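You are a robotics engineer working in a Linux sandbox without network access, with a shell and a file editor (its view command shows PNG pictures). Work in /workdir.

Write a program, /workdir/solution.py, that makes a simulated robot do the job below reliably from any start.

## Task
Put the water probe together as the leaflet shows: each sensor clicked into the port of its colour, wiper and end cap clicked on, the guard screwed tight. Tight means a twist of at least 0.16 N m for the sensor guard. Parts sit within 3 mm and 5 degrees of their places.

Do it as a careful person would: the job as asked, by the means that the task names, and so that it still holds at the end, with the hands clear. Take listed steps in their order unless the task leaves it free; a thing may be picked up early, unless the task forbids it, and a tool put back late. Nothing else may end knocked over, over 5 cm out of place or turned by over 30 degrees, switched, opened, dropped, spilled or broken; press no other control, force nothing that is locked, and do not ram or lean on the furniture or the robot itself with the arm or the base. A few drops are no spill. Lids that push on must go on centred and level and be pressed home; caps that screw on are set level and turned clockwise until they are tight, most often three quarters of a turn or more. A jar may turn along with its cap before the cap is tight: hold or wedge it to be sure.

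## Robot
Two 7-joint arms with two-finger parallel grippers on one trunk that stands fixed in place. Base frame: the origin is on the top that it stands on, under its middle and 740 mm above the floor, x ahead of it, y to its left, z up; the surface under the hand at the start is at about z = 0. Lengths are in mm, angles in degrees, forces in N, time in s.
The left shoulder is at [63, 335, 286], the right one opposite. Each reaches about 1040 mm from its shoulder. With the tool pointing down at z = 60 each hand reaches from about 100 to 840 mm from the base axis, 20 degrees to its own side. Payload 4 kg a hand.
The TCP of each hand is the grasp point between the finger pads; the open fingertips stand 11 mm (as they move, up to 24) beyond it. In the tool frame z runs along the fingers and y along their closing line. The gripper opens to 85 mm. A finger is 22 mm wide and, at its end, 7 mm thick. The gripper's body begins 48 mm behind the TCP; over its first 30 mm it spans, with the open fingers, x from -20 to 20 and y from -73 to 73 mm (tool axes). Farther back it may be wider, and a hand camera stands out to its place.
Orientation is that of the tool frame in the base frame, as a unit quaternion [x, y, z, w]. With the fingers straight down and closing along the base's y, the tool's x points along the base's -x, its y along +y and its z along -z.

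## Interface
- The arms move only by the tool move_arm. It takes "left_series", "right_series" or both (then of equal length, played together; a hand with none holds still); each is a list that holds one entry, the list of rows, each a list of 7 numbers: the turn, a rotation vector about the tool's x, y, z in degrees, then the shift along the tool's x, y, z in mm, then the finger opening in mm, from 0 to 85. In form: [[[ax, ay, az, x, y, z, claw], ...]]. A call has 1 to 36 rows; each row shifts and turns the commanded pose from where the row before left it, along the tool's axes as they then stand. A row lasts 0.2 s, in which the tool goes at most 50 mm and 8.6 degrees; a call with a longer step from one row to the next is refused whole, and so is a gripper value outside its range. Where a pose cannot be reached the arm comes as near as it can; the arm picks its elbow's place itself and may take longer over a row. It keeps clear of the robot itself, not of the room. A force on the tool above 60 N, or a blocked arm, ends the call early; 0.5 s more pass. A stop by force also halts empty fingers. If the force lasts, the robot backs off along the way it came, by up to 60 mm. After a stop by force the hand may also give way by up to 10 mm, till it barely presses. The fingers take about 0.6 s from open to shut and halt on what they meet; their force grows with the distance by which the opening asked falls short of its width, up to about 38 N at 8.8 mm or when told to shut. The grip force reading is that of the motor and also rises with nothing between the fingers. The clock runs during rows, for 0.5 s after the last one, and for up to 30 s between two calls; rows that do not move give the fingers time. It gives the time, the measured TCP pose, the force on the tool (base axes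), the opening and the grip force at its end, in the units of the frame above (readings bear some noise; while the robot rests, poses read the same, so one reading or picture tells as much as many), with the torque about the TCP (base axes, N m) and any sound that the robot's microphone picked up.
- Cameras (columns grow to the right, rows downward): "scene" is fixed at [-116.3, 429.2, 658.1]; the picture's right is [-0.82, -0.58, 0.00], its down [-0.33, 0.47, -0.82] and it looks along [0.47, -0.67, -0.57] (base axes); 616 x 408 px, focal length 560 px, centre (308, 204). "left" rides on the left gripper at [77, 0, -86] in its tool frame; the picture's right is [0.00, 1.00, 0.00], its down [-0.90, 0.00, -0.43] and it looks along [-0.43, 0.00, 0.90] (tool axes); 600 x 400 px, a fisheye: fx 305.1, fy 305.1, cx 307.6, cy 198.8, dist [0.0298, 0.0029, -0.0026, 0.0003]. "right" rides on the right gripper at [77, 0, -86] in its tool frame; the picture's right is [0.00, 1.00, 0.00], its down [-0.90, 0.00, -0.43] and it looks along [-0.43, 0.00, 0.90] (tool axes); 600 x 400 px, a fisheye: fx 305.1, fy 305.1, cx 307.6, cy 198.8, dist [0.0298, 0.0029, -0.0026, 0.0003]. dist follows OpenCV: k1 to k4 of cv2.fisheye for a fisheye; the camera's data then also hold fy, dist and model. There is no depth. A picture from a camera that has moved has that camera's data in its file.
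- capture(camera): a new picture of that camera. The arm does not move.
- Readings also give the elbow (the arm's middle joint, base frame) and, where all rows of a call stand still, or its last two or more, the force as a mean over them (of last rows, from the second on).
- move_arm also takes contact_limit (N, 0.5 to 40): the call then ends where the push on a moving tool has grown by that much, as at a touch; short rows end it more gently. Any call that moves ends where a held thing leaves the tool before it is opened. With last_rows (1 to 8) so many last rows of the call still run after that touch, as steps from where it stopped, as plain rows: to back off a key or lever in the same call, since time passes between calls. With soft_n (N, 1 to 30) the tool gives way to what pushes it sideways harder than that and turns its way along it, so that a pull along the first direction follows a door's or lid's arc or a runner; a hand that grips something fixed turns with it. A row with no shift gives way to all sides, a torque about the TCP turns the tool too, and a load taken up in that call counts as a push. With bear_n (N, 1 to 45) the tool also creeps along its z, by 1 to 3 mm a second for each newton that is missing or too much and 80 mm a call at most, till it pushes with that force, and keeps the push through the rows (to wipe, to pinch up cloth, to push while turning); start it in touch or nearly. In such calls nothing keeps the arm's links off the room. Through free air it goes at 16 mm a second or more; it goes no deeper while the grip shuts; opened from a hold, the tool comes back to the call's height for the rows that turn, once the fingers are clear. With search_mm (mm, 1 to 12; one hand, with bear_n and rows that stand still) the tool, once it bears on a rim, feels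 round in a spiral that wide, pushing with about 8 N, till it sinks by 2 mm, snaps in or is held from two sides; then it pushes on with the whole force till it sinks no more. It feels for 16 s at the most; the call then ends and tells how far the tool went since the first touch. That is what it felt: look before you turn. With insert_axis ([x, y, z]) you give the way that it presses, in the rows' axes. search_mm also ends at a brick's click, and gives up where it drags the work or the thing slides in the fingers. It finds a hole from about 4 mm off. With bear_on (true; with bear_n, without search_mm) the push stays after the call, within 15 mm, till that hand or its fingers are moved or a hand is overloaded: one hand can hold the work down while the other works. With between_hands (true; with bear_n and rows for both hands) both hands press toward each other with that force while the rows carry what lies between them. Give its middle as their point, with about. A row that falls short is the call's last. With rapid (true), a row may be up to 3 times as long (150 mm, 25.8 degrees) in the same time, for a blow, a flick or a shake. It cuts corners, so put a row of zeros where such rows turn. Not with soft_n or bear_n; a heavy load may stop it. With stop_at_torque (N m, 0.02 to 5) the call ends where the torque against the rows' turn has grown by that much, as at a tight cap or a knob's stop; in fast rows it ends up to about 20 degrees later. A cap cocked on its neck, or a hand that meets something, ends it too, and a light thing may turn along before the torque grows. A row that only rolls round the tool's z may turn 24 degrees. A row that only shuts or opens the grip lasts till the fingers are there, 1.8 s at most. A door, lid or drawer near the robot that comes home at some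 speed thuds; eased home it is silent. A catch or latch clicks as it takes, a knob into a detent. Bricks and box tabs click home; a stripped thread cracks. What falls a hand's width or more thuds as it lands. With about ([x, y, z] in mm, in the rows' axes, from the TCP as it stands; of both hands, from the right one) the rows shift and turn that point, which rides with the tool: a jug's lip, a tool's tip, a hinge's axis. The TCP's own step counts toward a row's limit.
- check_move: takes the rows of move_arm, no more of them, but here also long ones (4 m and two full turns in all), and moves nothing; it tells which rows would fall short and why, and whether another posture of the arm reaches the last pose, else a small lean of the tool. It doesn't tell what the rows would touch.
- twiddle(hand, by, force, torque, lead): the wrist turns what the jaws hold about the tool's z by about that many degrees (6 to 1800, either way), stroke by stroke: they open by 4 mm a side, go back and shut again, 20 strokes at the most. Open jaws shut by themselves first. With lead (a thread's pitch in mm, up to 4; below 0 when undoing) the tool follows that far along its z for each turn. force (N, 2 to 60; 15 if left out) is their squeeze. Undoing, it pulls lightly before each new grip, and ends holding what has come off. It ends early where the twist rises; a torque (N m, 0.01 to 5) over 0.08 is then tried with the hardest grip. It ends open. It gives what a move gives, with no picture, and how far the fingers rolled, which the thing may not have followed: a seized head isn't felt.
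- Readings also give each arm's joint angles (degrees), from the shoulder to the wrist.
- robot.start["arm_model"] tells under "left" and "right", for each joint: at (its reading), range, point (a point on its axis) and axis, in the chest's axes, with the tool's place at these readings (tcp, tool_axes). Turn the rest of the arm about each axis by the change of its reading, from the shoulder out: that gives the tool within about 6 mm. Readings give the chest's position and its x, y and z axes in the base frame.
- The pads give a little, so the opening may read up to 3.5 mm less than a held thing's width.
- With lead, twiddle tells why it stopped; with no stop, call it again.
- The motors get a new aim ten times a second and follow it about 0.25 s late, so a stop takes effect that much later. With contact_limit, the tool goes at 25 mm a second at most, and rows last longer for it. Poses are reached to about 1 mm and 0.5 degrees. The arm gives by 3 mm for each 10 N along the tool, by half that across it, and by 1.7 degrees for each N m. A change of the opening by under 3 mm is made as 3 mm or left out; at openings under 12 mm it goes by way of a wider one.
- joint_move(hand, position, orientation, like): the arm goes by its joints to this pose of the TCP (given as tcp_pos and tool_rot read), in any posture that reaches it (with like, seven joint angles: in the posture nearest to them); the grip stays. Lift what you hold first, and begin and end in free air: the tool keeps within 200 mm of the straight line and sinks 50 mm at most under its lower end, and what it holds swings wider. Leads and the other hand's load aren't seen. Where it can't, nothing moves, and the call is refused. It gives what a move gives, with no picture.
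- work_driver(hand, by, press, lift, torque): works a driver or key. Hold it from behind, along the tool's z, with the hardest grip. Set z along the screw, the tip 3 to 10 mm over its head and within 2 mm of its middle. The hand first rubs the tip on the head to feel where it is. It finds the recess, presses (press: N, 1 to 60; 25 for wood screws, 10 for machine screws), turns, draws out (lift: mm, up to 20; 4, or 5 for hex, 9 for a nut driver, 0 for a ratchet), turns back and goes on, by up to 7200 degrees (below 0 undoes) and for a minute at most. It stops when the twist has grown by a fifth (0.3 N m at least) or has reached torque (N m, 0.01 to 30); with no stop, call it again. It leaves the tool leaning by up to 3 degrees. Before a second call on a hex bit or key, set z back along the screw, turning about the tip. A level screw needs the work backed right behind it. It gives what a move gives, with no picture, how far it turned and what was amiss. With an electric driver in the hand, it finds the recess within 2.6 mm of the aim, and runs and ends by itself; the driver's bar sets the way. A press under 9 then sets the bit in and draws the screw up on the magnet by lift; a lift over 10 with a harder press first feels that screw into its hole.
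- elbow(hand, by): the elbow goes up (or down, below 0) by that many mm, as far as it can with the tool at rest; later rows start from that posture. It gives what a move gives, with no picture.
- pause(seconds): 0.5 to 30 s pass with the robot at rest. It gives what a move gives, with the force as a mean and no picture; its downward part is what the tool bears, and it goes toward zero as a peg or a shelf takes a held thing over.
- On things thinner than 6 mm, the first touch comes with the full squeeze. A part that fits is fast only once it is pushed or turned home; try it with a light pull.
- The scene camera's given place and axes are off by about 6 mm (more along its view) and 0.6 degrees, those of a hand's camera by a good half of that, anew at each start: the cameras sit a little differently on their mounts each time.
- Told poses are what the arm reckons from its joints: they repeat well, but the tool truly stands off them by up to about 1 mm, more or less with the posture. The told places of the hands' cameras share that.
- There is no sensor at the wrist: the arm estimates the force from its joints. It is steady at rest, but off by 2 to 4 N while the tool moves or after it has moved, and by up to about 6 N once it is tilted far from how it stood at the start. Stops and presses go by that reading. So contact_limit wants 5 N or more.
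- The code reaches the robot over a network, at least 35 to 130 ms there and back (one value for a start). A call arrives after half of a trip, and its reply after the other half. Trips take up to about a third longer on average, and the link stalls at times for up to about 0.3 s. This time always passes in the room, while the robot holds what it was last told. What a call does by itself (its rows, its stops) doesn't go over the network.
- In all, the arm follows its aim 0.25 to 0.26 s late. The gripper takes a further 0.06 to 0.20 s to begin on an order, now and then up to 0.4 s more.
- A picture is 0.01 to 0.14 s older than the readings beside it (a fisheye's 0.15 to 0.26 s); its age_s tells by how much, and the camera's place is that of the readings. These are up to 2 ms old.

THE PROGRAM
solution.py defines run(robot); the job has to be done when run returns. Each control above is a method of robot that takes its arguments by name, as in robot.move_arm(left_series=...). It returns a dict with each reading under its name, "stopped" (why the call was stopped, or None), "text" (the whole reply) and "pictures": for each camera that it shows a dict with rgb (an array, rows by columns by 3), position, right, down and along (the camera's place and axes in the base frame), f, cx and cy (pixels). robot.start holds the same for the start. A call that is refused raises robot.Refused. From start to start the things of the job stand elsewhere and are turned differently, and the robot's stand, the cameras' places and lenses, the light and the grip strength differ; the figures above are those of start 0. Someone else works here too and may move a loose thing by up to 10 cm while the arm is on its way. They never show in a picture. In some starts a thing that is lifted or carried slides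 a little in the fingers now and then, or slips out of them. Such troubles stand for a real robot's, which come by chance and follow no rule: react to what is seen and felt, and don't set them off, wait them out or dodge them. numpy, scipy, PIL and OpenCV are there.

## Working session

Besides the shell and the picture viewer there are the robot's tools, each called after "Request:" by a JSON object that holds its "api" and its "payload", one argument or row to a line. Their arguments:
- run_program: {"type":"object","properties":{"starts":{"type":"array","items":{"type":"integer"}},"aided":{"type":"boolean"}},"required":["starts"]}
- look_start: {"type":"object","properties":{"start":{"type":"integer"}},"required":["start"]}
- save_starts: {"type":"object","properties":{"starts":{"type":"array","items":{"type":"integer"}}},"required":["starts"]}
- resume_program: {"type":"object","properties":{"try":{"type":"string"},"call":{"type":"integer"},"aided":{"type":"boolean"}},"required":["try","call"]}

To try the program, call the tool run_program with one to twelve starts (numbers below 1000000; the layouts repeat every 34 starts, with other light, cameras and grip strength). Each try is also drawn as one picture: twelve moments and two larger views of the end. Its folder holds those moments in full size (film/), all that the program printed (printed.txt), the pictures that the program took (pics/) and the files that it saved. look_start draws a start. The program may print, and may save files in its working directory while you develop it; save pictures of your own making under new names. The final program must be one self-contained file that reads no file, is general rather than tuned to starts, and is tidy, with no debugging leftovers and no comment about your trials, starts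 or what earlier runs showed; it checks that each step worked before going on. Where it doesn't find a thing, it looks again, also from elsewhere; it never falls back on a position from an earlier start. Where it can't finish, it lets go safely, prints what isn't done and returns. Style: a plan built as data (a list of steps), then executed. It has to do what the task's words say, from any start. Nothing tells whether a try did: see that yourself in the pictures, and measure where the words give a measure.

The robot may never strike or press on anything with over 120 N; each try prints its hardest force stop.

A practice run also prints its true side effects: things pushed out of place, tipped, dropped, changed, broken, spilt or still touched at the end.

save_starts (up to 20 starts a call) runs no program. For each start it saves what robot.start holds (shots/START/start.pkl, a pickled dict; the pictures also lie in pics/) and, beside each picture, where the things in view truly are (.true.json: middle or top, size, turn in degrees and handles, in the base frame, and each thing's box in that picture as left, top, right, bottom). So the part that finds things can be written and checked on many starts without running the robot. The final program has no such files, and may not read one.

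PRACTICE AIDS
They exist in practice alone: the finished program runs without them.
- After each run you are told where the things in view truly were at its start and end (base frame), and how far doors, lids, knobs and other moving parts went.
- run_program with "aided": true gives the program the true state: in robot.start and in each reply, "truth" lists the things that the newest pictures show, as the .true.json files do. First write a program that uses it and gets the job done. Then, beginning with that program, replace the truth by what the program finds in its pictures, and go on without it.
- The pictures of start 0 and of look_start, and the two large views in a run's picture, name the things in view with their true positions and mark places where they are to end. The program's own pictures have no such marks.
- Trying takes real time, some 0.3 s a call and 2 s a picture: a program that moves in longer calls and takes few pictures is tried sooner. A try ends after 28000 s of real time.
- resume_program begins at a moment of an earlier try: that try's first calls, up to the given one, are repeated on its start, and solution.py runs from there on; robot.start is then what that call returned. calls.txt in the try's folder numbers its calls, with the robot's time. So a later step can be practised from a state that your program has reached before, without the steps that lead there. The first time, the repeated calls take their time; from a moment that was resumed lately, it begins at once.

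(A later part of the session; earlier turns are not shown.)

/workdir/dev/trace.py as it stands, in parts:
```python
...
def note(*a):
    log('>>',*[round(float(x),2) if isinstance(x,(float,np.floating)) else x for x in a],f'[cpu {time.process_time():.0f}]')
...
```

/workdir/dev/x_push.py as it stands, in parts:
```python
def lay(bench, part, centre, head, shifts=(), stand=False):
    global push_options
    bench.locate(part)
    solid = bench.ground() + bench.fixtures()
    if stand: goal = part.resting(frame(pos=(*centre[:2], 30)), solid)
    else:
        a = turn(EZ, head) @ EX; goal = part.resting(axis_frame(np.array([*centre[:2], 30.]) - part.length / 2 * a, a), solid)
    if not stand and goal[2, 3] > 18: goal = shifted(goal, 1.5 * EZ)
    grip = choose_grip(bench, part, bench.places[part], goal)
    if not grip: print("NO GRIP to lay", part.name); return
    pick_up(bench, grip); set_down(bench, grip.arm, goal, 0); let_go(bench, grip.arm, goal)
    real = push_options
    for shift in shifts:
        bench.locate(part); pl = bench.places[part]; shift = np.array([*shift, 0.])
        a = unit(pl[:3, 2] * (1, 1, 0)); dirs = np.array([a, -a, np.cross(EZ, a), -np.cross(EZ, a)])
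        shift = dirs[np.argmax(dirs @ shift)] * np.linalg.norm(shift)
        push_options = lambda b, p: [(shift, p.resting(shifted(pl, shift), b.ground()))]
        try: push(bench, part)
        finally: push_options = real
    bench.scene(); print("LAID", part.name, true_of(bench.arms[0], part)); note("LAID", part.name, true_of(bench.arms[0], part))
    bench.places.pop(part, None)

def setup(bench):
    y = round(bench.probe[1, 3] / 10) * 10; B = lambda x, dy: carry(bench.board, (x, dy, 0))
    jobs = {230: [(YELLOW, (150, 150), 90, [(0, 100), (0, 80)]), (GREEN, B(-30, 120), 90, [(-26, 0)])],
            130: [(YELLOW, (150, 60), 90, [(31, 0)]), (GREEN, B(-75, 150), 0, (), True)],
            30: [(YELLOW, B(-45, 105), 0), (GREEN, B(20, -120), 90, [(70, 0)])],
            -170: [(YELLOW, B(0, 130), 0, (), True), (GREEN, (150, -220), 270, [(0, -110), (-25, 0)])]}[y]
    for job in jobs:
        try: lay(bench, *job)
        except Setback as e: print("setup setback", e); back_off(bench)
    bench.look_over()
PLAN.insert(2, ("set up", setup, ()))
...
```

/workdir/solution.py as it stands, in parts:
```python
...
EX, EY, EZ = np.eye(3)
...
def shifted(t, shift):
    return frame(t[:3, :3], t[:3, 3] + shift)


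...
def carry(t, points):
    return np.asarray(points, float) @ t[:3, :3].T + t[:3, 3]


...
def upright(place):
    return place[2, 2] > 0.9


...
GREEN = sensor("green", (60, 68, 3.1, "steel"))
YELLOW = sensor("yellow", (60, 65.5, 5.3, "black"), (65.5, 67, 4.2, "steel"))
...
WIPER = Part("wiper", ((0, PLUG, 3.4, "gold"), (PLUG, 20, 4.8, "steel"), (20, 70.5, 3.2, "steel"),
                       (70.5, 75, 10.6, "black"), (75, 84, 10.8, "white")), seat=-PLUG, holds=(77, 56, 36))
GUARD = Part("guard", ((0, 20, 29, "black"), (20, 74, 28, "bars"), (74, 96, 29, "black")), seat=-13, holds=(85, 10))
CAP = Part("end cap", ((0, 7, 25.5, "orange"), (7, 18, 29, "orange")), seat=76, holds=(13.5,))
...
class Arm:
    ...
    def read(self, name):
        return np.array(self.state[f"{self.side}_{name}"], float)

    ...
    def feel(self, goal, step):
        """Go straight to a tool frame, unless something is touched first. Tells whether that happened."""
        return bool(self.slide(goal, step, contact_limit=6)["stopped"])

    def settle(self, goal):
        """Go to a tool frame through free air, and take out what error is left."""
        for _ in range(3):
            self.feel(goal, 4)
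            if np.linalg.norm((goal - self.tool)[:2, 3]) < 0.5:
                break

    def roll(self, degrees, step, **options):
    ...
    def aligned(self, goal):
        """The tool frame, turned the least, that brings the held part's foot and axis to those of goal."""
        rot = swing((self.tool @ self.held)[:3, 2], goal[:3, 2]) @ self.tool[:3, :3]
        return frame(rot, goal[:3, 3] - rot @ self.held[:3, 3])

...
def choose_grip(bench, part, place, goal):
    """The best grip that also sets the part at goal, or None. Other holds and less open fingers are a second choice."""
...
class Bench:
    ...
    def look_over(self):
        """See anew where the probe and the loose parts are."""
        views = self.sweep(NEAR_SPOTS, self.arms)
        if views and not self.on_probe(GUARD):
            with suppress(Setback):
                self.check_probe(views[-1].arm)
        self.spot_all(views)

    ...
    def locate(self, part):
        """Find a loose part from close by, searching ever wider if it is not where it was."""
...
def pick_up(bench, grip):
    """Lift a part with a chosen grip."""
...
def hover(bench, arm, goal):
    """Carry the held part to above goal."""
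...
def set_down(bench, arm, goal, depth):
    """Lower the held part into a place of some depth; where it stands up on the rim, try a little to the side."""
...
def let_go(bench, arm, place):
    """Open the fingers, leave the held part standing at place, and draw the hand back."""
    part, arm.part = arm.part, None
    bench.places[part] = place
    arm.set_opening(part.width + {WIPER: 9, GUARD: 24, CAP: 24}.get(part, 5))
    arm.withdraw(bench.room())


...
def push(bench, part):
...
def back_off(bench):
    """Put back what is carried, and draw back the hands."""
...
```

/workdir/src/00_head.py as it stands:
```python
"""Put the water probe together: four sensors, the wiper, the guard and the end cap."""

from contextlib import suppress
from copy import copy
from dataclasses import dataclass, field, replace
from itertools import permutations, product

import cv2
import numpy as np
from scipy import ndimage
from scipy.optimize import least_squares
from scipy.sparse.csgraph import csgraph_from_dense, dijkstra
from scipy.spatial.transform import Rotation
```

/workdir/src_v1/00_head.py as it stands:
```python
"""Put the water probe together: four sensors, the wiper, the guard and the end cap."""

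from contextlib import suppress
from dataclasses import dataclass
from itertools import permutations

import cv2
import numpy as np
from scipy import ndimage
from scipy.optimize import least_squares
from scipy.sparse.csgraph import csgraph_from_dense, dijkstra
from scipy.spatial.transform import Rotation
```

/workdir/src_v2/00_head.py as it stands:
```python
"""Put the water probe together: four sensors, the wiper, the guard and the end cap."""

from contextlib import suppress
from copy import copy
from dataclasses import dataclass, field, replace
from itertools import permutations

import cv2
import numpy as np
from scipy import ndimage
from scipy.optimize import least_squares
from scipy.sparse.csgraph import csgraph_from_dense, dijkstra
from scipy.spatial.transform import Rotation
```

Request:
{"api": "run_program", "payload": {
  "starts": [17,16,4,3],
  "aided": true
}}

```text
start 17: the program ran to its end; ended at 536 s after 255 calls; force stops 0; side effects: none; picture: runs/043_start17/film.png
truly, at the start (base frame, mm): blue sensor middle [212.0, 380.0, 40.0], turned -90.0 degrees; red sensor middle [212.0, 290.0, 43.0], turned -90.0 degrees; yellow sensor middle [212.0, 335.0, 44.0], turned -90.0 degrees; green sensor middle [212.0, 425.0, 44.0], turned -90.0 degrees; wiper middle [295.0, 390.0, 16.0], turned 127.0 degrees; sensor guard middle [206.0, 48.0, 37.0], turned 180.0 degrees; end cap middle [323.0, 61.0, 17.0], turned 46.0 degrees; water probe leaflet middle [486.0, 222.0, 143.0], turned -87.0 degrees; probe body middle [272.0, 230.0, 46.0], turned -90.0 degrees; grey work board middle [287.0, 230.0, 11.0], turned -90.0 degrees
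truly, at the end (base frame, mm): blue sensor middle [285.0, 242.0, 101.0], turned -14.0 degrees; red sensor middle [285.0, 217.0, 104.0], turned -90.0 degrees; yellow sensor middle [260.0, 242.0, 105.0], turned -135.0 degrees; green sensor middle [260.0, 217.0, 105.0], turned 42.0 degrees; wiper middle [295.0, 390.0, 16.0], turned 127.0 degrees; sensor guard middle [206.0, 48.0, 37.0], turned 180.0 degrees; end cap middle [323.0, 61.0, 17.0], turned 46.0 degrees
Done: find the probe and its parts.
Done: click in the red and the blue sensor.
NO GRIP to lay yellow sensor
setup setback the left arm does not reach there
Done: set up.
Done: click in the green and the yellow sensor.
Done: take the hands clear.
The probe is put together.

start 16: the program ran to its end; ended at 640 s after 306 calls; force stops 0; side effects: none; picture: runs/043_start16/film.png
truly, at the start (base frame, mm): blue sensor middle [212.0, 280.0, 40.0], turned -90.0 degrees; red sensor middle [212.0, 190.0, 43.0], turned -90.0 degrees; yellow sensor middle [212.0, 235.0, 44.0], turned -90.0 degrees; green sensor middle [212.0, 325.0, 44.0], turned -90.0 degrees; wiper middle [297.0, 75.0, 16.0], turned -121.0 degrees; sensor guard middle [184.0, -71.0, 37.0], turned 180.0 degrees; end cap middle [348.0, 224.0, 17.0], turned 110.0 degrees; water probe leaflet middle [496.0, 196.0, 143.0], turned -93.0 degrees; probe body middle [272.0, 130.0, 46.0], turned -90.0 degrees; grey work board middle [287.0, 130.0, 11.0], turned -90.0 degrees
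truly, at the end (base frame, mm): blue sensor middle [285.0, 143.0, 101.0], turned -104.0 degrees; red sensor middle [285.0, 118.0, 104.0], turned -104.0 degrees; yellow sensor middle [260.0, 142.0, 105.0], turned -60.0 degrees; green sensor middle [260.0, 117.0, 105.0], turned -52.0 degrees; wiper middle [297.0, 75.0, 16.0], turned -121.0 degrees; sensor guard middle [184.0, -71.0, 36.0], turned 180.0 degrees; end cap middle [348.0, 224.0, 17.0], turned 110.0 degrees
Done: find the probe and its parts.
Done: click in the red and the blue sensor.
NO GRIP to lay yellow sensor
LAID green sensor TRUE [162.0, 278.0, 9.0] tilt 96 yaw -91.0
Done: set up.
Done: click in the green and the yellow sensor.
Done: take the hands clear.
The probe is put together.

start 4: the program ran to its end; ended at 762 s after 347 calls; force stops 0; side effects: none; picture: runs/043_start4/film.png
truly, at the start (base frame, mm): blue sensor middle [212.0, 180.0, 40.0], turned -90.0 degrees; red sensor middle [212.0, 90.0, 43.0], turned -90.0 degrees; yellow sensor middle [212.0, 135.0, 44.0], turned -90.0 degrees; green sensor middle [212.0, 225.0, 44.0], turned -90.0 degrees; wiper middle [295.0, 259.0, 12.0], turned 137.0 degrees; sensor guard middle [171.0, -188.0, 35.0], turned 180.0 degrees; end cap middle [366.0, -158.0, 17.0], turned 165.0 degrees; water probe leaflet middle [502.0, -74.0, 143.0], turned -91.0 degrees; probe body middle [272.0, 30.0, 46.0], turned -90.0 degrees; grey work board middle [287.0, 30.0, 11.0], turned -90.0 degrees
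truly, at the end (base frame, mm): blue sensor middle [285.0, 43.0, 101.0], turned -90.0 degrees; red sensor middle [285.0, 18.0, 104.0], turned -103.0 degrees; yellow sensor middle [260.0, 43.0, 105.0], turned 142.0 degrees; green sensor middle [260.0, 18.0, 105.0], turned -95.0 degrees; wiper middle [296.0, 260.0, 12.0], turned 56.0 degrees; sensor guard middle [171.0, -188.0, 35.0], turned 180.0 degrees; end cap middle [366.0, -158.0, 17.0], turned 165.0 degrees
Done: find the probe and its parts.
Done: click in the red and the blue sensor.
NO GRIP to lay yellow sensor
NO GRIP to lay green sensor
Done: set up.
Setback, trying to click in the green and the yellow sensor: the right arm was stopped: stopped (right hand): the held thing left the tool; the commanded pose is now the measured one.
Setback, trying to click in the green and the yellow sensor: the right arm was stopped: stopped (right hand): the held thing left the tool; the commanded pose is now the measured one.
Done: click in the green and the yellow sensor.
Done: take the hands clear.
The probe is put together.

start 3: the program ran to its end; ended at 537 s after 258 calls; force stops 0; side effects: none; picture: runs/043_start3/film.png
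truly, at the start (base frame, mm): blue sensor middle [212.0, -20.0, 40.0], turned -90.0 degrees; red sensor middle [212.0, -110.0, 43.0], turned -90.0 degrees; yellow sensor middle [212.0, -65.0, 44.0], turned -90.0 degrees; green sensor middle [212.0, 25.0, 44.0], turned -90.0 degrees; wiper middle [182.0, 79.0, 12.0], turned 143.0 degrees; sensor guard middle [230.0, -321.0, 37.0], turned 151.0 degrees; end cap middle [376.0, -205.0, 17.0], turned -86.0 degrees; water probe leaflet middle [499.0, -164.0, 143.0], turned -91.0 degrees; probe body middle [272.0, -170.0, 46.0], turned -90.0 degrees; grey work board middle [287.0, -170.0, 11.0], turned -90.0 degrees
truly, at the end (base frame, mm): blue sensor middle [285.0, -157.0, 101.0], turned -88.0 degrees; red sensor middle [285.0, -182.0, 104.0], turned -75.0 degrees; yellow sensor middle [260.0, -158.0, 105.0], turned -61.0 degrees; green sensor middle [260.0, -183.0, 105.0], turned -90.0 degrees; wiper middle [182.0, 79.0, 12.0], turned 144.0 degrees; sensor guard middle [233.0, -312.0, 37.0], turned 70.0 degrees; end cap middle [376.0, -205.0, 17.0], turned -86.0 degrees
Done: find the probe and its parts.
Done: click in the red and the blue sensor.
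LAID yellow sensor TRUE [289.0, -41.0, 42.0] tilt 0 yaw -75.0
NO GRIP to lay green sensor
Done: set up.
Done: click in the green and the yellow sensor.
Done: take the hands clear.
The probe is put together.
```

```bash
cd /workdir && python - <<'E'
s=open('dev/x_push.py').read()
s=s.replace("""    if not stand and goal[2, 3] > 18: goal = shifted(goal, 1.5 * EZ)
    grip = choose_grip(bench, part, bench.places[part], goal)
""","""    for _ in range(3):
        goal = shifted(goal, 4 * EZ * (not stand))
        grip = choose_grip(bench, part, bench.places[part], goal)
        if grip: break
""")
s=s.replace("pick_up(bench, grip); set_down(bench, grip.arm, goal, 0); let_go(bench, grip.arm, goal)","pick_up(bench, grip); hover(bench, grip.arm, goal); grip.arm.feel(grip.arm.aligned(goal), 4); let_go(bench, grip.arm, goal)")
s=s.replace("(YELLOW, (150, 150), 90,","(YELLOW, (150, 130), 270,").replace("(0, 100), (0, 80)","(0, 110), (0, 90)").replace("(GREEN, B(-30, 120), 90,","(GREEN, B(-20, 120), 270,").replace("(-26, 0)","(-36, 0)").replace("(150, 60), 90","(140, 60), 270").replace("(31, 0)","(41, 0)")
open('dev/x_push.py','w').write(s)
E
cat src/00_head.py dev/trace.py src/[1-9]*.py dev/x_push.py > solution.py; grep -n "left the tool\|^>> push\|^>> grip \|moving" runs/043_start4/log.txt | cut -c1-200;  grep -A3 "left the tool" runs/043_start4/log.txt | head -0; grep "rest green\|rest yellow" runs/043_start16/log.txt | cut -c1-170 | tail -22
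```

```text
91:>> grip cost 20.45 [cpu 41]
98:>> grip cost 16.24 [cpu 42]
99:>> grip right 50 25.8 lean 0.0 -0.0 [ 0. -0. 14.] [cpu 42]
198:>> grip cost 30.67 [cpu 48]
199:>> grip right 50 25.8 lean 0.0 0.0 [ 4. -0. 14.] [cpu 48]
248:>> grip cost inf [cpu 78]
260:>> grip cost inf [cpu 108]
306:>> grip cost 29.63 [cpu 128]
312:>> grip cost 40.35 [cpu 133]
313:>> grip right 50 25.8 lean 24.0 -0.41 [-4.  0. 14.] [cpu 133]
332:  #205 441s r joint  p[248.1  81.3 202.2] z[0.51, 0.35, -0.79] F[-1.2 -1.8  1.1] w0.0 g24.4 q[ 54  19 -38 125  77  42  38] dq 13 stopped (right hand): the held thing left the tool; the commanded p
333:>> SETBACK the right arm was stopped: stopped (right hand): the held thing left the tool; the commanded pose is now the measured one [cpu 134]
393:>> grip cost 35.55 [cpu 165]
400:>> grip cost inf [cpu 170]
401:>> grip cost 127.6 [cpu 174]
402:>> grip cost 27.75 [cpu 177]
403:>> grip cost inf [cpu 181]
404:>> grip cost 36.86 [cpu 184]
405:>> grip cost inf [cpu 188]
406:>> grip cost 44.07 [cpu 192]
407:>> grip cost inf [cpu 196]
408:>> grip cost 109.95 [cpu 197]
409:>> grip cost inf [cpu 201]
410:>> grip cost 83.6 [cpu 202]
411:>> grip cost 152.52 [cpu 206]
412:>> moving aside green sensor [248.5 425.3   5.9] [-0. -1.  0.] [cpu 206]
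413:>> grip right 22 25.8 lean 80.0 -0.98 [-7. -0. 20.] [cpu 206]
433:  #241 563s r joint  p[329.8 410.2 148.1] z[0.27, 0.67, -0.69] F[ 0.2 -1.   2.5] w0.0 g26.3 q[  62   51  -16   79 -108  -12   75] dq 7 stopped (right hand): the held thing left the tool; the comma
434:>> SETBACK the right arm was stopped: stopped (right hand): the held thing left the tool; the commanded pose is now the measured one [cpu 208]
489:>> grip cost 29.51 [cpu 231]
497:>> grip cost 87.45 [cpu 233]
498:>> grip right 50 25.8 lean 70.0 -0.94 [-7.  0. 20.] [cpu 233]
548:>> grip cost 45.96 [cpu 241]
549:>> grip right 50 25.8 lean 12.0 -0.21 [-7.  0. 14.] [cpu 241]
>> fit85 rest green sensor s=0.11 c[256.6  53.8  13.9] tilt 89.9 head -103.1 foot moved [-0.3 -0.1 -0. ] err [  94.6 -224.2    4.9] T96/-91 v[41, 43, 40, 42]
>> fit86 rest green sensor s=0.52 c[162.8 277.9   7.3] tilt 96.5 head 177.1 foot moved [ 1.   0.5 -1. ] err [ 0.8 -0.1 -1.7] T96/-91 v[45, 46]
>> fit87 rest green sensor s=0.49 c[162.8 277.7   8.7] tilt 96.5 head 177.2 foot moved [-0.1 -0.1 -0.1] err [ 0.8 -0.3 -0.3] T96/-91 v[45, 46]
>> fit88 rest green sensor s=0.04 c[162.  150.    7.6] tilt 94.4 head 175.3 foot moved [ 5.4 -3.9 -1.4] err [   0.  -101.    -1.4] T96/124 v[47, 48]
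>> fit89 rest green sensor s=0.05 c[161.8 150.8   4.9] tilt 89.2 head 176.7 foot moved [ 5.2 -2.3 -1.5] err [  -0.2 -100.2   -4.1] T96/124 v[47, 48]
>> fit90 rest green sensor s=0.03 c[162.4 150.2   8.7] tilt 96.2 head 176.2 foot moved [ 0.5 -0.9  0. ] err [   0.4 -100.8   -0.3] T96/124 v[47, 48]
>> fit91 rest green sensor s=0.09 c[154.9 244.5  34. ] tilt 0.1 head -99.5 foot moved [-1.9  1.2 -0. ] err [-7.1 -6.5 25. ] T96/124 v[47, 48]
>> fit92 rest green sensor s=0.55 c[163.  250.9   7.7] tilt 95.7 head -174.9 foot moved [-0.2 -1.2 -1.2] err [ 1.  -0.1 -1.3] T96/124 v[48, 47]
>> fit93 rest green sensor s=0.53 c[163.1 250.5   8.6] tilt 96.2 head -175.3 foot moved [ 0.2 -0.7 -0.1] err [ 1.1 -0.5 -0.4] T96/124 v[48, 47]
>> fit94 rest green sensor s=0.35 c[148.9 249.6   6.3] tilt 85.2 head 5.7 foot moved [ 0.8 -3.6 -2.4] err [-13.1  -1.4  -2.7] T96/124 v[48, 47]
>> fit95 rest green sensor s=0.33 c[148.7 249.7   6. ] tilt 89.7 head 6.6 foot moved [-0.1 -0.4 -0. ] err [-13.3  -1.3  -3. ] T96/124 v[48, 47]
>> fit96 rest green sensor s=0.06 c[220.2 263.2  27.8] tilt 89.6 head 22.5 foot moved [ 3.  -1.8 -0.3] err [58.2 12.2 18.8] T96/124 v[48, 47]
>> fit97 rest green sensor s=0.07 c[220.3 263.   27.9] tilt 90.1 head 23.0 foot moved [ 0.2 -0.5 -0. ] err [58.3 12.  18.9] T96/124 v[48, 47]
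>> fit98 rest green sensor s=0.13 c[168.9 268.3   9.6] tilt 98.6 head 142.9 foot moved [-0.1 -2.6 -1. ] err [ 6.9 17.3  0.6] T96/124 v[48, 47]
>> fit99 rest green sensor s=0.13 c[169.  267.   10.3] tilt 99.1 head 142.9 foot moved [ 0.1 -1.3  0.1] err [ 7.  16.   1.3] T96/124 v[48, 47]
>> fit100 rest green sensor s=0.53 c[162.6 250.1   8.6] tilt 96.5 head -175.1 foot moved [-0.6 -0.2  0.1] err [ 0.6 -0.9 -0.4] T96/124 v[49, 50]
>> fit101 rest green sensor s=0.53 c[162.6 250.1   8.7] tilt 96.0 head -175.0 foot moved [-0.  0. -0.] err [ 0.6 -0.9 -0.3] T96/124 v[49, 50]
>> fit103 rest green sensor s=0.54 c[162.4 249.8   8.7] tilt 96.0 head -175.0 foot moved [-0.2 -0.2 -0. ] err [ 0.4 -1.2 -0.3] T96/124 v[52]
>> fit104 rest green sensor s=0.59 c[162.9 250.1   8.7] tilt 96.0 head -174.9 foot moved [0.5 0.3 0.1] err [ 0.9 -0.9 -0.3] T96/124 v[53]
>> fit117 rest yellow sensor s=0.59 c[212.  234.5  43.5] tilt 0.0 head 101.1 foot moved [0.7 0.6 0. ] err [-0.  -0.5 -0.5] T0/-90 v[60, 61]
>> fit119 rest yellow sensor s=0.54 c[212.7 233.4  43.5] tilt 0.1 head -68.2 foot moved [ 0.7 -1.1  0. ] err [ 0.7 -1.6 -0.5] T0/-90 v[63]
>> fit120 rest yellow sensor s=0.51 c[212.6 234.1  43.5] tilt 0.1 head -26.6 foot moved [-0.1  0.7 -0. ] err [ 0.6 -0.9 -0.5] T0/-90 v[64]
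```

Request:
{"api": "run_program", "payload": {
  "starts": [17,16,4,3],
  "aided": true
}}

```text
start 17: the program ran to its end; ended at 672 s after 287 calls; force stops 0; side effects: none; picture: runs/044_start17/film.png
truly, at the start (base frame, mm): blue sensor middle [212.0, 380.0, 40.0], turned -90.0 degrees; red sensor middle [212.0, 290.0, 43.0], turned -90.0 degrees; yellow sensor middle [212.0, 335.0, 44.0], turned -90.0 degrees; green sensor middle [212.0, 425.0, 44.0], turned -90.0 degrees; wiper middle [295.0, 390.0, 16.0], turned 127.0 degrees; sensor guard middle [206.0, 48.0, 37.0], turned 180.0 degrees; end cap middle [323.0, 61.0, 17.0], turned 46.0 degrees; water probe leaflet middle [486.0, 222.0, 143.0], turned -87.0 degrees; probe body middle [272.0, 230.0, 46.0], turned -90.0 degrees; grey work board middle [287.0, 230.0, 11.0], turned -90.0 degrees
truly, at the end (base frame, mm): blue sensor middle [285.0, 243.0, 101.0], turned -15.0 degrees; red sensor middle [285.0, 218.0, 104.0], turned -105.0 degrees; yellow sensor middle [260.0, 243.0, 105.0], turned -116.0 degrees; green sensor middle [260.0, 218.0, 105.0], turned 165.0 degrees; wiper middle [295.0, 390.0, 16.0], turned 127.0 degrees; sensor guard middle [206.0, 48.0, 37.0], turned 180.0 degrees; end cap middle [323.0, 61.0, 17.0], turned 46.0 degrees
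Done: find the probe and its parts.
Done: click in the red and the blue sensor.
LAID yellow sensor TRUE [148.0, 330.0, 6.0] tilt 90 yaw -179.0
NO GRIP to lay green sensor
Done: set up.
Done: click in the green and the yellow sensor.
Done: take the hands clear.
The probe is put together.

start 16: the program ran to its end; ended at 508 s after 247 calls; force stops 0; side effects: none; picture: runs/044_start16/film.png
truly, at the start (base frame, mm): blue sensor middle [212.0, 280.0, 40.0], turned -90.0 degrees; red sensor middle [212.0, 190.0, 43.0], turned -90.0 degrees; yellow sensor middle [212.0, 235.0, 44.0], turned -90.0 degrees; green sensor middle [212.0, 325.0, 44.0], turned -90.0 degrees; wiper middle [297.0, 75.0, 16.0], turned -121.0 degrees; sensor guard middle [184.0, -71.0, 37.0], turned 180.0 degrees; end cap middle [348.0, 224.0, 17.0], turned 110.0 degrees; water probe leaflet middle [496.0, 196.0, 143.0], turned -93.0 degrees; probe body middle [272.0, 130.0, 46.0], turned -90.0 degrees; grey work board middle [287.0, 130.0, 11.0], turned -90.0 degrees
truly, at the end (base frame, mm): blue sensor middle [284.0, 143.0, 101.0], turned -106.0 degrees; red sensor middle [284.0, 118.0, 104.0], turned -105.0 degrees; yellow sensor middle [259.0, 143.0, 105.0], turned -61.0 degrees; green sensor middle [259.0, 118.0, 105.0], turned 86.0 degrees; wiper middle [297.0, 75.0, 16.0], turned -121.0 degrees; sensor guard middle [184.0, -71.0, 36.0], turned 180.0 degrees; end cap middle [348.0, 224.0, 17.0], turned 110.0 degrees
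Done: find the probe and its parts.
Done: click in the red and the blue sensor.
NO GRIP to lay yellow sensor
LAID green sensor TRUE [212.0, 280.0, 44.0] tilt 0 yaw -94.0
Done: set up.
Done: click in the green and the yellow sensor.
Done: take the hands clear.
The probe is put together.

start 4: the program ran to its end; ended at 674 s after 304 calls; force stops 0; side effects: none; picture: runs/044_start4/film.png
truly, at the start (base frame, mm): blue sensor middle [212.0, 180.0, 40.0], turned -90.0 degrees; red sensor middle [212.0, 90.0, 43.0], turned -90.0 degrees; yellow sensor middle [212.0, 135.0, 44.0], turned -90.0 degrees; green sensor middle [212.0, 225.0, 44.0], turned -90.0 degrees; wiper middle [295.0, 259.0, 12.0], turned 137.0 degrees; sensor guard middle [171.0, -188.0, 35.0], turned 180.0 degrees; end cap middle [366.0, -158.0, 17.0], turned 165.0 degrees; water probe leaflet middle [502.0, -74.0, 143.0], turned -91.0 degrees; probe body middle [272.0, 30.0, 46.0], turned -90.0 degrees; grey work board middle [287.0, 30.0, 11.0], turned -90.0 degrees
truly, at the end (base frame, mm): blue sensor middle [284.0, 43.0, 101.0], turned 88.0 degrees; red sensor middle [284.0, 18.0, 104.0], turned -105.0 degrees; yellow sensor middle [259.0, 43.0, 105.0], turned -76.0 degrees; green sensor middle [259.0, 18.0, 105.0], turned 89.0 degrees; wiper middle [295.0, 259.0, 12.0], turned 122.0 degrees; sensor guard middle [171.0, -188.0, 35.0], turned 180.0 degrees; end cap middle [366.0, -158.0, 17.0], turned 165.0 degrees
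Done: find the probe and its parts.
Setback, trying to click in the red and the blue sensor: the right arm was stopped: stopped (right hand): the held thing left the tool; the commanded pose is now the measured one.
Setback, trying to click in the red and the blue sensor: the left arm was stopped: stopped (left hand): the held thing left the tool; the commanded pose is now the measured one.
Done: click in the red and the blue sensor.
NO GRIP to lay yellow sensor
NO GRIP to lay green sensor
Done: set up.
Done: click in the green and the yellow sensor.
Done: take the hands clear.
The probe is put together.

start 3: the program ran to its end; ended at 548 s after 265 calls; force stops 0; side effects: none; picture: runs/044_start3/film.png
truly, at the start (base frame, mm): blue sensor middle [212.0, -20.0, 40.0], turned -90.0 degrees; red sensor middle [212.0, -110.0, 43.0], turned -90.0 degrees; yellow sensor middle [212.0, -65.0, 44.0], turned -90.0 degrees; green sensor middle [212.0, 25.0, 44.0], turned -90.0 degrees; wiper middle [182.0, 79.0, 12.0], turned 143.0 degrees; sensor guard middle [230.0, -321.0, 37.0], turned 151.0 degrees; end cap middle [376.0, -205.0, 17.0], turned -86.0 degrees; water probe leaflet middle [499.0, -164.0, 143.0], turned -91.0 degrees; probe body middle [272.0, -170.0, 46.0], turned -90.0 degrees; grey work board middle [287.0, -170.0, 11.0], turned -90.0 degrees
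truly, at the end (base frame, mm): blue sensor middle [284.0, -158.0, 101.0], turned -90.0 degrees; red sensor middle [284.0, -183.0, 104.0], turned -75.0 degrees; yellow sensor middle [259.0, -158.0, 105.0], turned -45.0 degrees; green sensor middle [259.0, -183.0, 105.0], turned -90.0 degrees; wiper middle [182.0, 79.0, 12.0], turned 145.0 degrees; sensor guard middle [233.0, -312.0, 37.0], turned 70.0 degrees; end cap middle [376.0, -205.0, 17.0], turned -86.0 degrees
Done: find the probe and its parts.
Done: click in the red and the blue sensor.
LAID yellow sensor TRUE [287.0, -42.0, 42.0] tilt 0 yaw -77.0
NO GRIP to lay green sensor
Done: set up.
Done: click in the green and the yellow sensor.
Done: take the hands clear.
The probe is put together.
```

```bash
cd /workdir && grep -n "^>> push\|^>> grip \|moving\|LAID\|SETB" runs/044_start17/log.txt | cut -c1-200; grep -n -B3 -A5 "^>> push " runs/044_start17/log.txt | cut -c1-230; echo; grep -n "left the tool\|^>> push\|^>> grip \|moving" runs/044_start4/log.txt | cut -c1-160 | head -30; grep "rest red\|rest blue" runs/044_start4/log.txt | awk '{split($6,a,"="); if (a[2]>0.44) print}' | cut -c1-150
```

```text
96:>> grip cost 47.63 [cpu 60]
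103:>> grip cost 34.82 [cpu 63]
104:>> grip right 50 25.8 lean 12.0 0.21 [ 4. -0. 14.] [cpu 63]
154:>> grip cost 56.9 [cpu 70]
155:>> grip left 50 25.8 lean 24.0 -0.41 [-4.  0. 14.] [cpu 70]
206:>> grip cost inf [cpu 95]
207:>> grip cost inf [cpu 118]
208:>> grip cost 244.55 [cpu 142]
209:>> grip right 36 25.8 lean 48.0 0.74 [ 7. -0. 20.] [cpu 142]
251:>> grip cost 84.4 [cpu 146]
255:>> push right [-1.2  0.1 -0.5] [-0.2 -0.3 -1. ] [ -0.5 116.    0. ] TRUE [150.0, 130.0, 6.0] tilt 90 yaw -180.0 [cpu 146]
258:>> pushed [150.  240.1   6. ] TRUE [148.0, 241.0, 6.0] tilt 90 yaw -179.0 [cpu 146]
270:>> grip cost 144.8 [cpu 152]
275:>> push right [ 0.1 -0.   0.2] [-0.   0.5 -0.8] [-1.8 96.   0. ] TRUE [148.0, 241.0, 6.0] tilt 90 yaw -179.0 [cpu 152]
278:>> pushed [147.1 331.6   6. ] TRUE [148.0, 330.0, 6.0] tilt 90 yaw -179.0 [cpu 152]
279:>> LAID yellow sensor TRUE [148.0, 330.0, 6.0] tilt 90 yaw -179.0 [cpu 152]
292:>> grip cost inf [cpu 177]
293:>> grip cost inf [cpu 201]
294:>> grip cost inf [cpu 225]
341:>> grip cost inf [cpu 249]
349:>> grip cost 136.74 [cpu 253]
350:>> grip right 50 25.8 lean 40.0 -0.64 [-7. -0. 20.] [cpu 253]
406:>> grip cost 65.47 [cpu 261]
407:>> grip left 50 25.8 lean 24.0 -0.41 [-7. -0. 18.] [cpu 261]
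252-  #162 368s r move_  p[192.9 136.7 115. ] z[-0.34, 0.08, -0.94] F[-1.1  0.2  0. ] w0.0 g23.6 q[ 76  40  23  93 141 -64  31]   
253-  #163 370s r joint  p[158.7  96.5  66.5] z[-0.15, -0.27, -0.95] F[-1.   0.2  1. ] w0.0 g23.8 q[ 96  51  39  89 148 -71  43] dq 1  
254-  #164 372s r move_ {'contact_limit': 6} p[150.8  86.3  27.5] z[-0.15, -0.27, -0.95] F[0.1 1.  0.3] w0.0 g23.4 q[ 96  53  37  92 146 -66  44]   
255:>> push right [-1.2  0.1 -0.5] [-0.2 -0.3 -1. ] [ -0.5 116.    0. ] TRUE [150.0, 130.0, 6.0] tilt 90 yaw -180.0 [cpu 146]
256-  #165 378s r move_ {'contact_limit': 12} p[154.3 201.2  27.5] z[-0.16, -0.27, -0.95] F[-0.3 -0.2  0.3] w0.0 g23.4 q[ 92  64  35  63 146 -81  33]   
257-  #166 380s r move_  p[161.  209.3  66.7] z[-0.16, -0.27, -0.95] F[-0.9  0.7 -0.3] w0.0 g23.7 q[ 91  62  36  59 147 -86  32]   
258->> pushed [150.  240.1   6. ] TRUE [148.0, 241.0, 6.0] tilt 90 yaw -179.0 [cpu 146]
259-  #167 382s r move_  p[160.6 209.3  66.2] z[-0.16, -0.27, -0.95] F[-0.7  0.5 -0.4] w85.3 g0.1 q[ 91  62  36  59 147 -86  31]   
260-  #168 384s r joint  p[166.9 192.2  96.5] z[-0.31, 0.24, -0.92] F[-1.5 -1.  -1.1] w85.3 g0.1 q[ 90  46  41  96 119 -62  -2] dq 1  
--
272-  #177 407s r joint  p[156.1 177.1  91.7] z[0.34, 0.35, -0.87] F[0.  1.2 0.8] w0.0 g23.6 q[114  38  32 116   8  10  26] dq 0  
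273-  #178 410s r joint  p[150.  162.   58.9] z[-0.01, 0.53, -0.85] F[ 0.1 -0.3 -0.8] w0.0 g23.7 q[ 90  38  21 127  55 -26  47] dq 3  
274-  #179 412s r move_ {'contact_limit': 6} p[150.  183.6  25.5] z[-0.01, 0.53, -0.85] F[-1.3 -0.5 -0.4] w0.0 g23.3 q[ 90  44  22 124  50 -28  49]   
275:>> push right [ 0.1 -0.   0.2] [-0.   0.5 -0.8] [-1.8 96.   0. ] TRUE [148.0, 241.0, 6.0] tilt 90 yaw -179.0 [cpu 152]
276-  #180 418s r move_ {'contact_limit': 12} p[148.6 280.6  27.8] z[-0.01, 0.53, -0.85] F[-0.6  0.7 -0.8] w0.0 g23.4 q[ 82  48   6 105  70 -11  30]   
277-  #181 420s r move_  p[149.5 256.   60.8] z[-0.01, 0.53, -0.85] F[-1.1 -0.2 -1.9] w0.0 g23.1 q[ 79  42   2 109  74  -9  27]   
278->> pushed [147.1 331.6   6. ] TRUE [148.0, 330.0, 6.0] tilt 90 yaw -179.0 [cpu 152]
279->> LAID yellow sensor TRUE [148.0, 330.0, 6.0] tilt 90 yaw -179.0 [cpu 152]
280-  #183 422s r joint  p[177.9 169.3 115.3] z[0.14, 0.44, -0.89] F[ 0.   1.1 -0.5] w0.0 g23.4 q[ 66  30 -16 118  66  12  28] dq 1  

91:>> grip cost 20.43 [cpu 53]
98:>> grip cost 16.28 [cpu 54]
99:>> grip right 50 25.8 lean 0.0 -0.0 [ 0.  0. 14.] [cpu 54]
142:>> grip cost 19.18 [cpu 57]
143:>> grip right 50 25.8 lean 0.0 -0.0 [-4. -0. 14.] [cpu 57]
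158:  #98 188s r joint  p[270.8  84.7 205.3] z[0.0, 0.01, -1.0] F[-0.7 -2.3  2. ] w0.0 g26.7 q[ 50  28 -19  91  10  62  19] dq 6 stopped (right hand): the held 
159:>> SETBACK the right arm was stopped: stopped (right hand): the held thing left the tool; the commanded pose is now the measured one [cpu 58]
216:>> grip cost 101.39 [cpu 83]
217:>> grip left 50 25.8 lean 60.0 -0.87 [-7. -0. 20.] [cpu 83]
248:  #141 289s l joint  p[280.6  99.9 182.3] z[0.15, -0.39, -0.91] F[ 1.2 -1.9 -1. ] w0.0 g26.5 q[-33   6 -67 138 -25  21 -36] dq 9 stopped (left hand): the he
249:>> SETBACK the left arm was stopped: stopped (left hand): the held thing left the tool; the commanded pose is now the measured one [cpu 85]
319:>> grip cost 117.65 [cpu 119]
320:>> grip left 50 25.8 lean 80.0 -0.98 [-7.  0. 20.] [cpu 119]
371:>> grip cost inf [cpu 156]
372:>> grip cost inf [cpu 190]
373:>> grip cost inf [cpu 225]
382:>> grip cost inf [cpu 255]
383:>> grip cost inf [cpu 285]
384:>> grip cost inf [cpu 315]
422:>> grip cost 29.78 [cpu 334]
428:>> grip cost 39.36 [cpu 339]
429:>> grip left 50 25.8 lean 24.0 -0.41 [-4. -0. 14.] [cpu 339]
482:>> grip cost 34.74 [cpu 345]
483:>> grip right 50 25.8 lean 0.0 -0.0 [-4. -0. 18.] [cpu 345]
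>> fit26 rest blue sensor s=0.55 c[211.3 180.9  40. ] tilt 0.1 head 158.9 foot moved [-1.4  1.7 -0. ] err [-0.7  0.9 -0. ] T0/-90 v[9, 6, 4, 5]
>> fit27 rest red sensor s=0.55 c[212.   90.7  43. ] tilt 0.0 head 128.9 foot moved [-0.1  0.7 -0. ] err [-0.   0.7 -0. ] T0/-90 v[5, 15, 12, 4]
>> fit28 rest red sensor s=0.64 c[211.9  90.7  43. ] tilt 0.0 head 114.5 foot moved [-0.1 -0.   0. ] err [-0.1  0.7  0. ] T0/-90 v[18, 19]
>> fit30 rest red sensor s=0.61 c[212.6  89.9  43. ] tilt 0.0 head -21.6 foot moved [ 0.7 -0.8  0. ] err [ 0.6 -0.1  0. ] T0/-90 v[21]
>> fit31 rest red sensor s=0.57 c[212.3  90.4  43. ] tilt 0.0 head 73.8 foot moved [-0.3  0.5 -0. ] err [ 0.3  0.4 -0. ] T0/-90 v[22]
>> fit36 rest blue sensor s=0.62 c[212.3 180.1  40. ] tilt 0.0 head -111.2 foot moved [ 1.  -0.8  0. ] err [0.3 0.1 0. ] T0/-90 v[25, 26]
>> fit38 rest blue sensor s=0.63 c[212.  181.3  40. ] tilt 0.0 head -178.1 foot moved [-0.3  1.2 -0. ] err [-0.   1.3 -0. ] T0/-90 v[28]
>> fit39 rest blue sensor s=0.62 c[212.5 180.6  40. ] tilt 0.0 head 113.6 foot moved [ 0.5 -0.6  0. ] err [0.5 0.6 0. ] T0/-90 v[29]
>> fit67 rest blue sensor s=0.54 c[250.8 160.6  14.7] tilt 89.9 head 37.2 foot moved [2.3 2.3 0.8] err [ 0.8 -0.4  0.7] T90/-53 v[33, 32, 30, 31]
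>> fit68 rest blue sensor s=0.54 c[250.8 160.4  13.9] tilt 89.9 head 37.1 foot moved [-0.1 -0.2  0. ] err [ 0.8 -0.6 -0.1] T90/-53 v[33, 32, 30, 31]
>> fit75 rest blue sensor s=0.61 c[249.6 161.9  14.4] tilt 89.9 head 36.2 foot moved [-1.4  2.   0.5] err [-0.4  0.9  0.4] T90/-53 v[35, 36]
>> fit76 rest blue sensor s=0.61 c[249.6 161.9  14. ] tilt 89.9 head 36.3 foot moved [ 0.  -0.   0.1] err [-0.4  0.9 -0. ] T90/-53 v[35, 36]
>> fit78 rest blue sensor s=0.54 c[250.7 161.7  13.9] tilt 89.9 head 37.3 foot moved [ 1.4 -0.7 -0. ] err [ 0.7  0.7 -0.1] T90/-53 v[38]
>> fit79 rest blue sensor s=0.52 c[250.6 162.1  13.9] tilt 89.9 head 37.3 foot moved [-0.2  0.4  0. ] err [ 0.6  1.1 -0.1] T90/-53 v[39]
>> fit108 rest blue sensor s=0.49 c[249.1 132.9  20.3] tilt 101.9 head -11.5 foot moved [ 0.6 -3.3 -0.5] err [0.1 0.9 0.3] T102/-53 v[43, 42, 41, 40]
>> fit109 rest blue sensor s=0.49 c[249.  132.9  20.3] tilt 102.4 head -11.1 foot moved [-0.1 -0.3  0. ] err [0.  0.9 0.3] T102/-53 v[43, 42, 41, 40]
>> fit116 rest blue sensor s=0.56 c[249.7 132.9  20.1] tilt 102.5 head -11.4 foot moved [ 0.7  0.1 -0.2] err [0.7 0.9 0.1] T102/-53 v[45, 46]
>> fit117 rest blue sensor s=0.56 c[249.7 132.9  20.2] tilt 102.5 head -11.4 foot moved [ 0.  0. -0.] err [0.7 0.9 0.2] T102/-53 v[45, 46]
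>> fit119 rest blue sensor s=0.54 c[249.8 133.   20.2] tilt 102.5 head -11.4 foot moved [ 0.1  0.1 -0. ] err [0.8 1.  0.2] T102/-53 v[48]
>> fit120 rest blue sensor s=0.55 c[249.6 132.9  20.3] tilt 102.5 head -11.4 foot moved [-0.2 -0.1  0. ] err [0.6 0.9 0.3] T102/-53 v[49]
```

```bash
cd /workdir && python - <<'E'
s=open('dev/x_push.py').read()
s=s.replace("goal = shifted(goal, 4 * EZ * (not stand))","goal = shifted(goal, 16 * EZ * (not stand))")
s=s.replace("""    real = push_options
""","""    shove(bench, part, shifts)

def shove(bench, part, shifts):
    global push_options
    real = push_options
""").replace("    global push_options\n    bench.locate(part)\n    solid","    bench.locate(part)\n    solid")
s=s.replace("""        shift = dirs[np.argmax(dirs @ shift)] * np.linalg.norm(shift)
""","""        if callable(shift0): shift = shift0(carry(pl, part.length / 2 * EZ))
        shift = np.array([*shift[:2], 0.])
        if not upright(pl): shift = dirs[np.argmax(dirs @ shift)] * np.linalg.norm(shift)
""").replace("for shift in shifts:\n        bench.locate(part); pl = bench.places[part]; shift = np.array([*shift, 0.])","for shift0 in shifts:\n        bench.locate(part); pl = bench.places[part]; shift = shift0")
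s=s.replace("        try: push(bench, part)\n","        try: push(bench, part)\n        except Setback as e: note('SHOVE FAILED', e)\n")
i=s.index("    jobs ="); j=s.index("    bench.look_over()")
s=s[:i]+'''    rack = lambda c: (231.5 - c[0], 0); edge = lambda c: (180.5 - c[0], 0)
    jobs = {230: [(GREEN, B(0, 110), 270, [rack])],
            130: [(YELLOW, (140, 20), 270, [edge])],
            30: [(YELLOW, B(10, 130), 270, [(12, 0), rack])],
            -170: [(GREEN, B(-10, -110), 270, [lambda c: (380 - c[0], 0)])]}[y]
    for job in jobs:
        try: lay(bench, *job)
        except Setback as e: print("setup setback", e); back_off(bench)
    for part, shifts in ((WIPER, [(0, 25), (25, 0)]), (GUARD, [(0, -25), (-25, 0)]), (CAP, [(-18, -18)])):
        shove(bench, part, shifts)
'''+s[j:]
open('dev/x_push.py','w').write(s)
E
cat src/00_head.py dev/trace.py src/[1-9]*.py dev/x_push.py > solution.py; python -m pyflakes solution.py; cat dev/x_push.py | head -50
```

```text
def lay(bench, part, centre, head, shifts=(), stand=False):
    bench.locate(part)
    solid = bench.ground() + bench.fixtures()
    if stand: goal = part.resting(frame(pos=(*centre[:2], 30)), solid)
    else:
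        a = turn(EZ, head) @ EX; goal = part.resting(axis_frame(np.array([*centre[:2], 30.]) - part.length / 2 * a, a), solid)
    for _ in range(3):
        goal = shifted(goal, 16 * EZ * (not stand))
        grip = choose_grip(bench, part, bench.places[part], goal)
        if grip: break
    if not grip: print("NO GRIP to lay", part.name); return
    pick_up(bench, grip); hover(bench, grip.arm, goal); grip.arm.feel(grip.arm.aligned(goal), 4); let_go(bench, grip.arm, goal)
    shove(bench, part, shifts)

def shove(bench, part, shifts):
    global push_options
    real = push_options
    for shift0 in shifts:
        bench.locate(part); pl = bench.places[part]; shift = shift0
        a = unit(pl[:3, 2] * (1, 1, 0)); dirs = np.array([a, -a, np.cross(EZ, a), -np.cross(EZ, a)])
        if callable(shift0): shift = shift0(carry(pl, part.length / 2 * EZ))
        shift = np.array([*shift[:2], 0.])
        if not upright(pl): shift = dirs[np.argmax(dirs @ shift)] * np.linalg.norm(shift)
        push_options = lambda b, p: [(shift, p.resting(shifted(pl, shift), b.ground()))]
        try: push(bench, part)
        except Setback as e: note('SHOVE FAILED', e)
        finally: push_options = real
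    bench.scene(); print("LAID", part.name, true_of(bench.arms[0], part)); note("LAID", part.name, true_of(bench.arms[0], part))
    bench.places.pop(part, None)

def setup(bench):
    y = round(bench.probe[1, 3] / 10) * 10; B = lambda x, dy: carry(bench.board, (x, dy, 0))
    rack = lambda c: (231.5 - c[0], 0); edge = lambda c: (180.5 - c[0], 0)
    jobs = {230: [(GREEN, B(0, 110), 270, [rack])],
            130: [(YELLOW, (140, 20), 270, [edge])],
            30: [(YELLOW, B(10, 130), 270, [(12, 0), rack])],
            -170: [(GREEN, B(-10, -110), 270, [lambda c: (380 - c[0], 0)])]}[y]
    for job in jobs:
        try: lay(bench, *job)
        except Setback as e: print("setup setback", e); back_off(bench)
    for part, shifts in ((WIPER, [(0, 25), (25, 0)]), (GUARD, [(0, -25), (-25, 0)]), (CAP, [(-18, -18)])):
        shove(bench, part, shifts)
    bench.look_over()
PLAN.insert(2, ("set up", setup, ()))
PLAN[4:] = PLAN[-1:]
python3.13: No module named pyflakes
```

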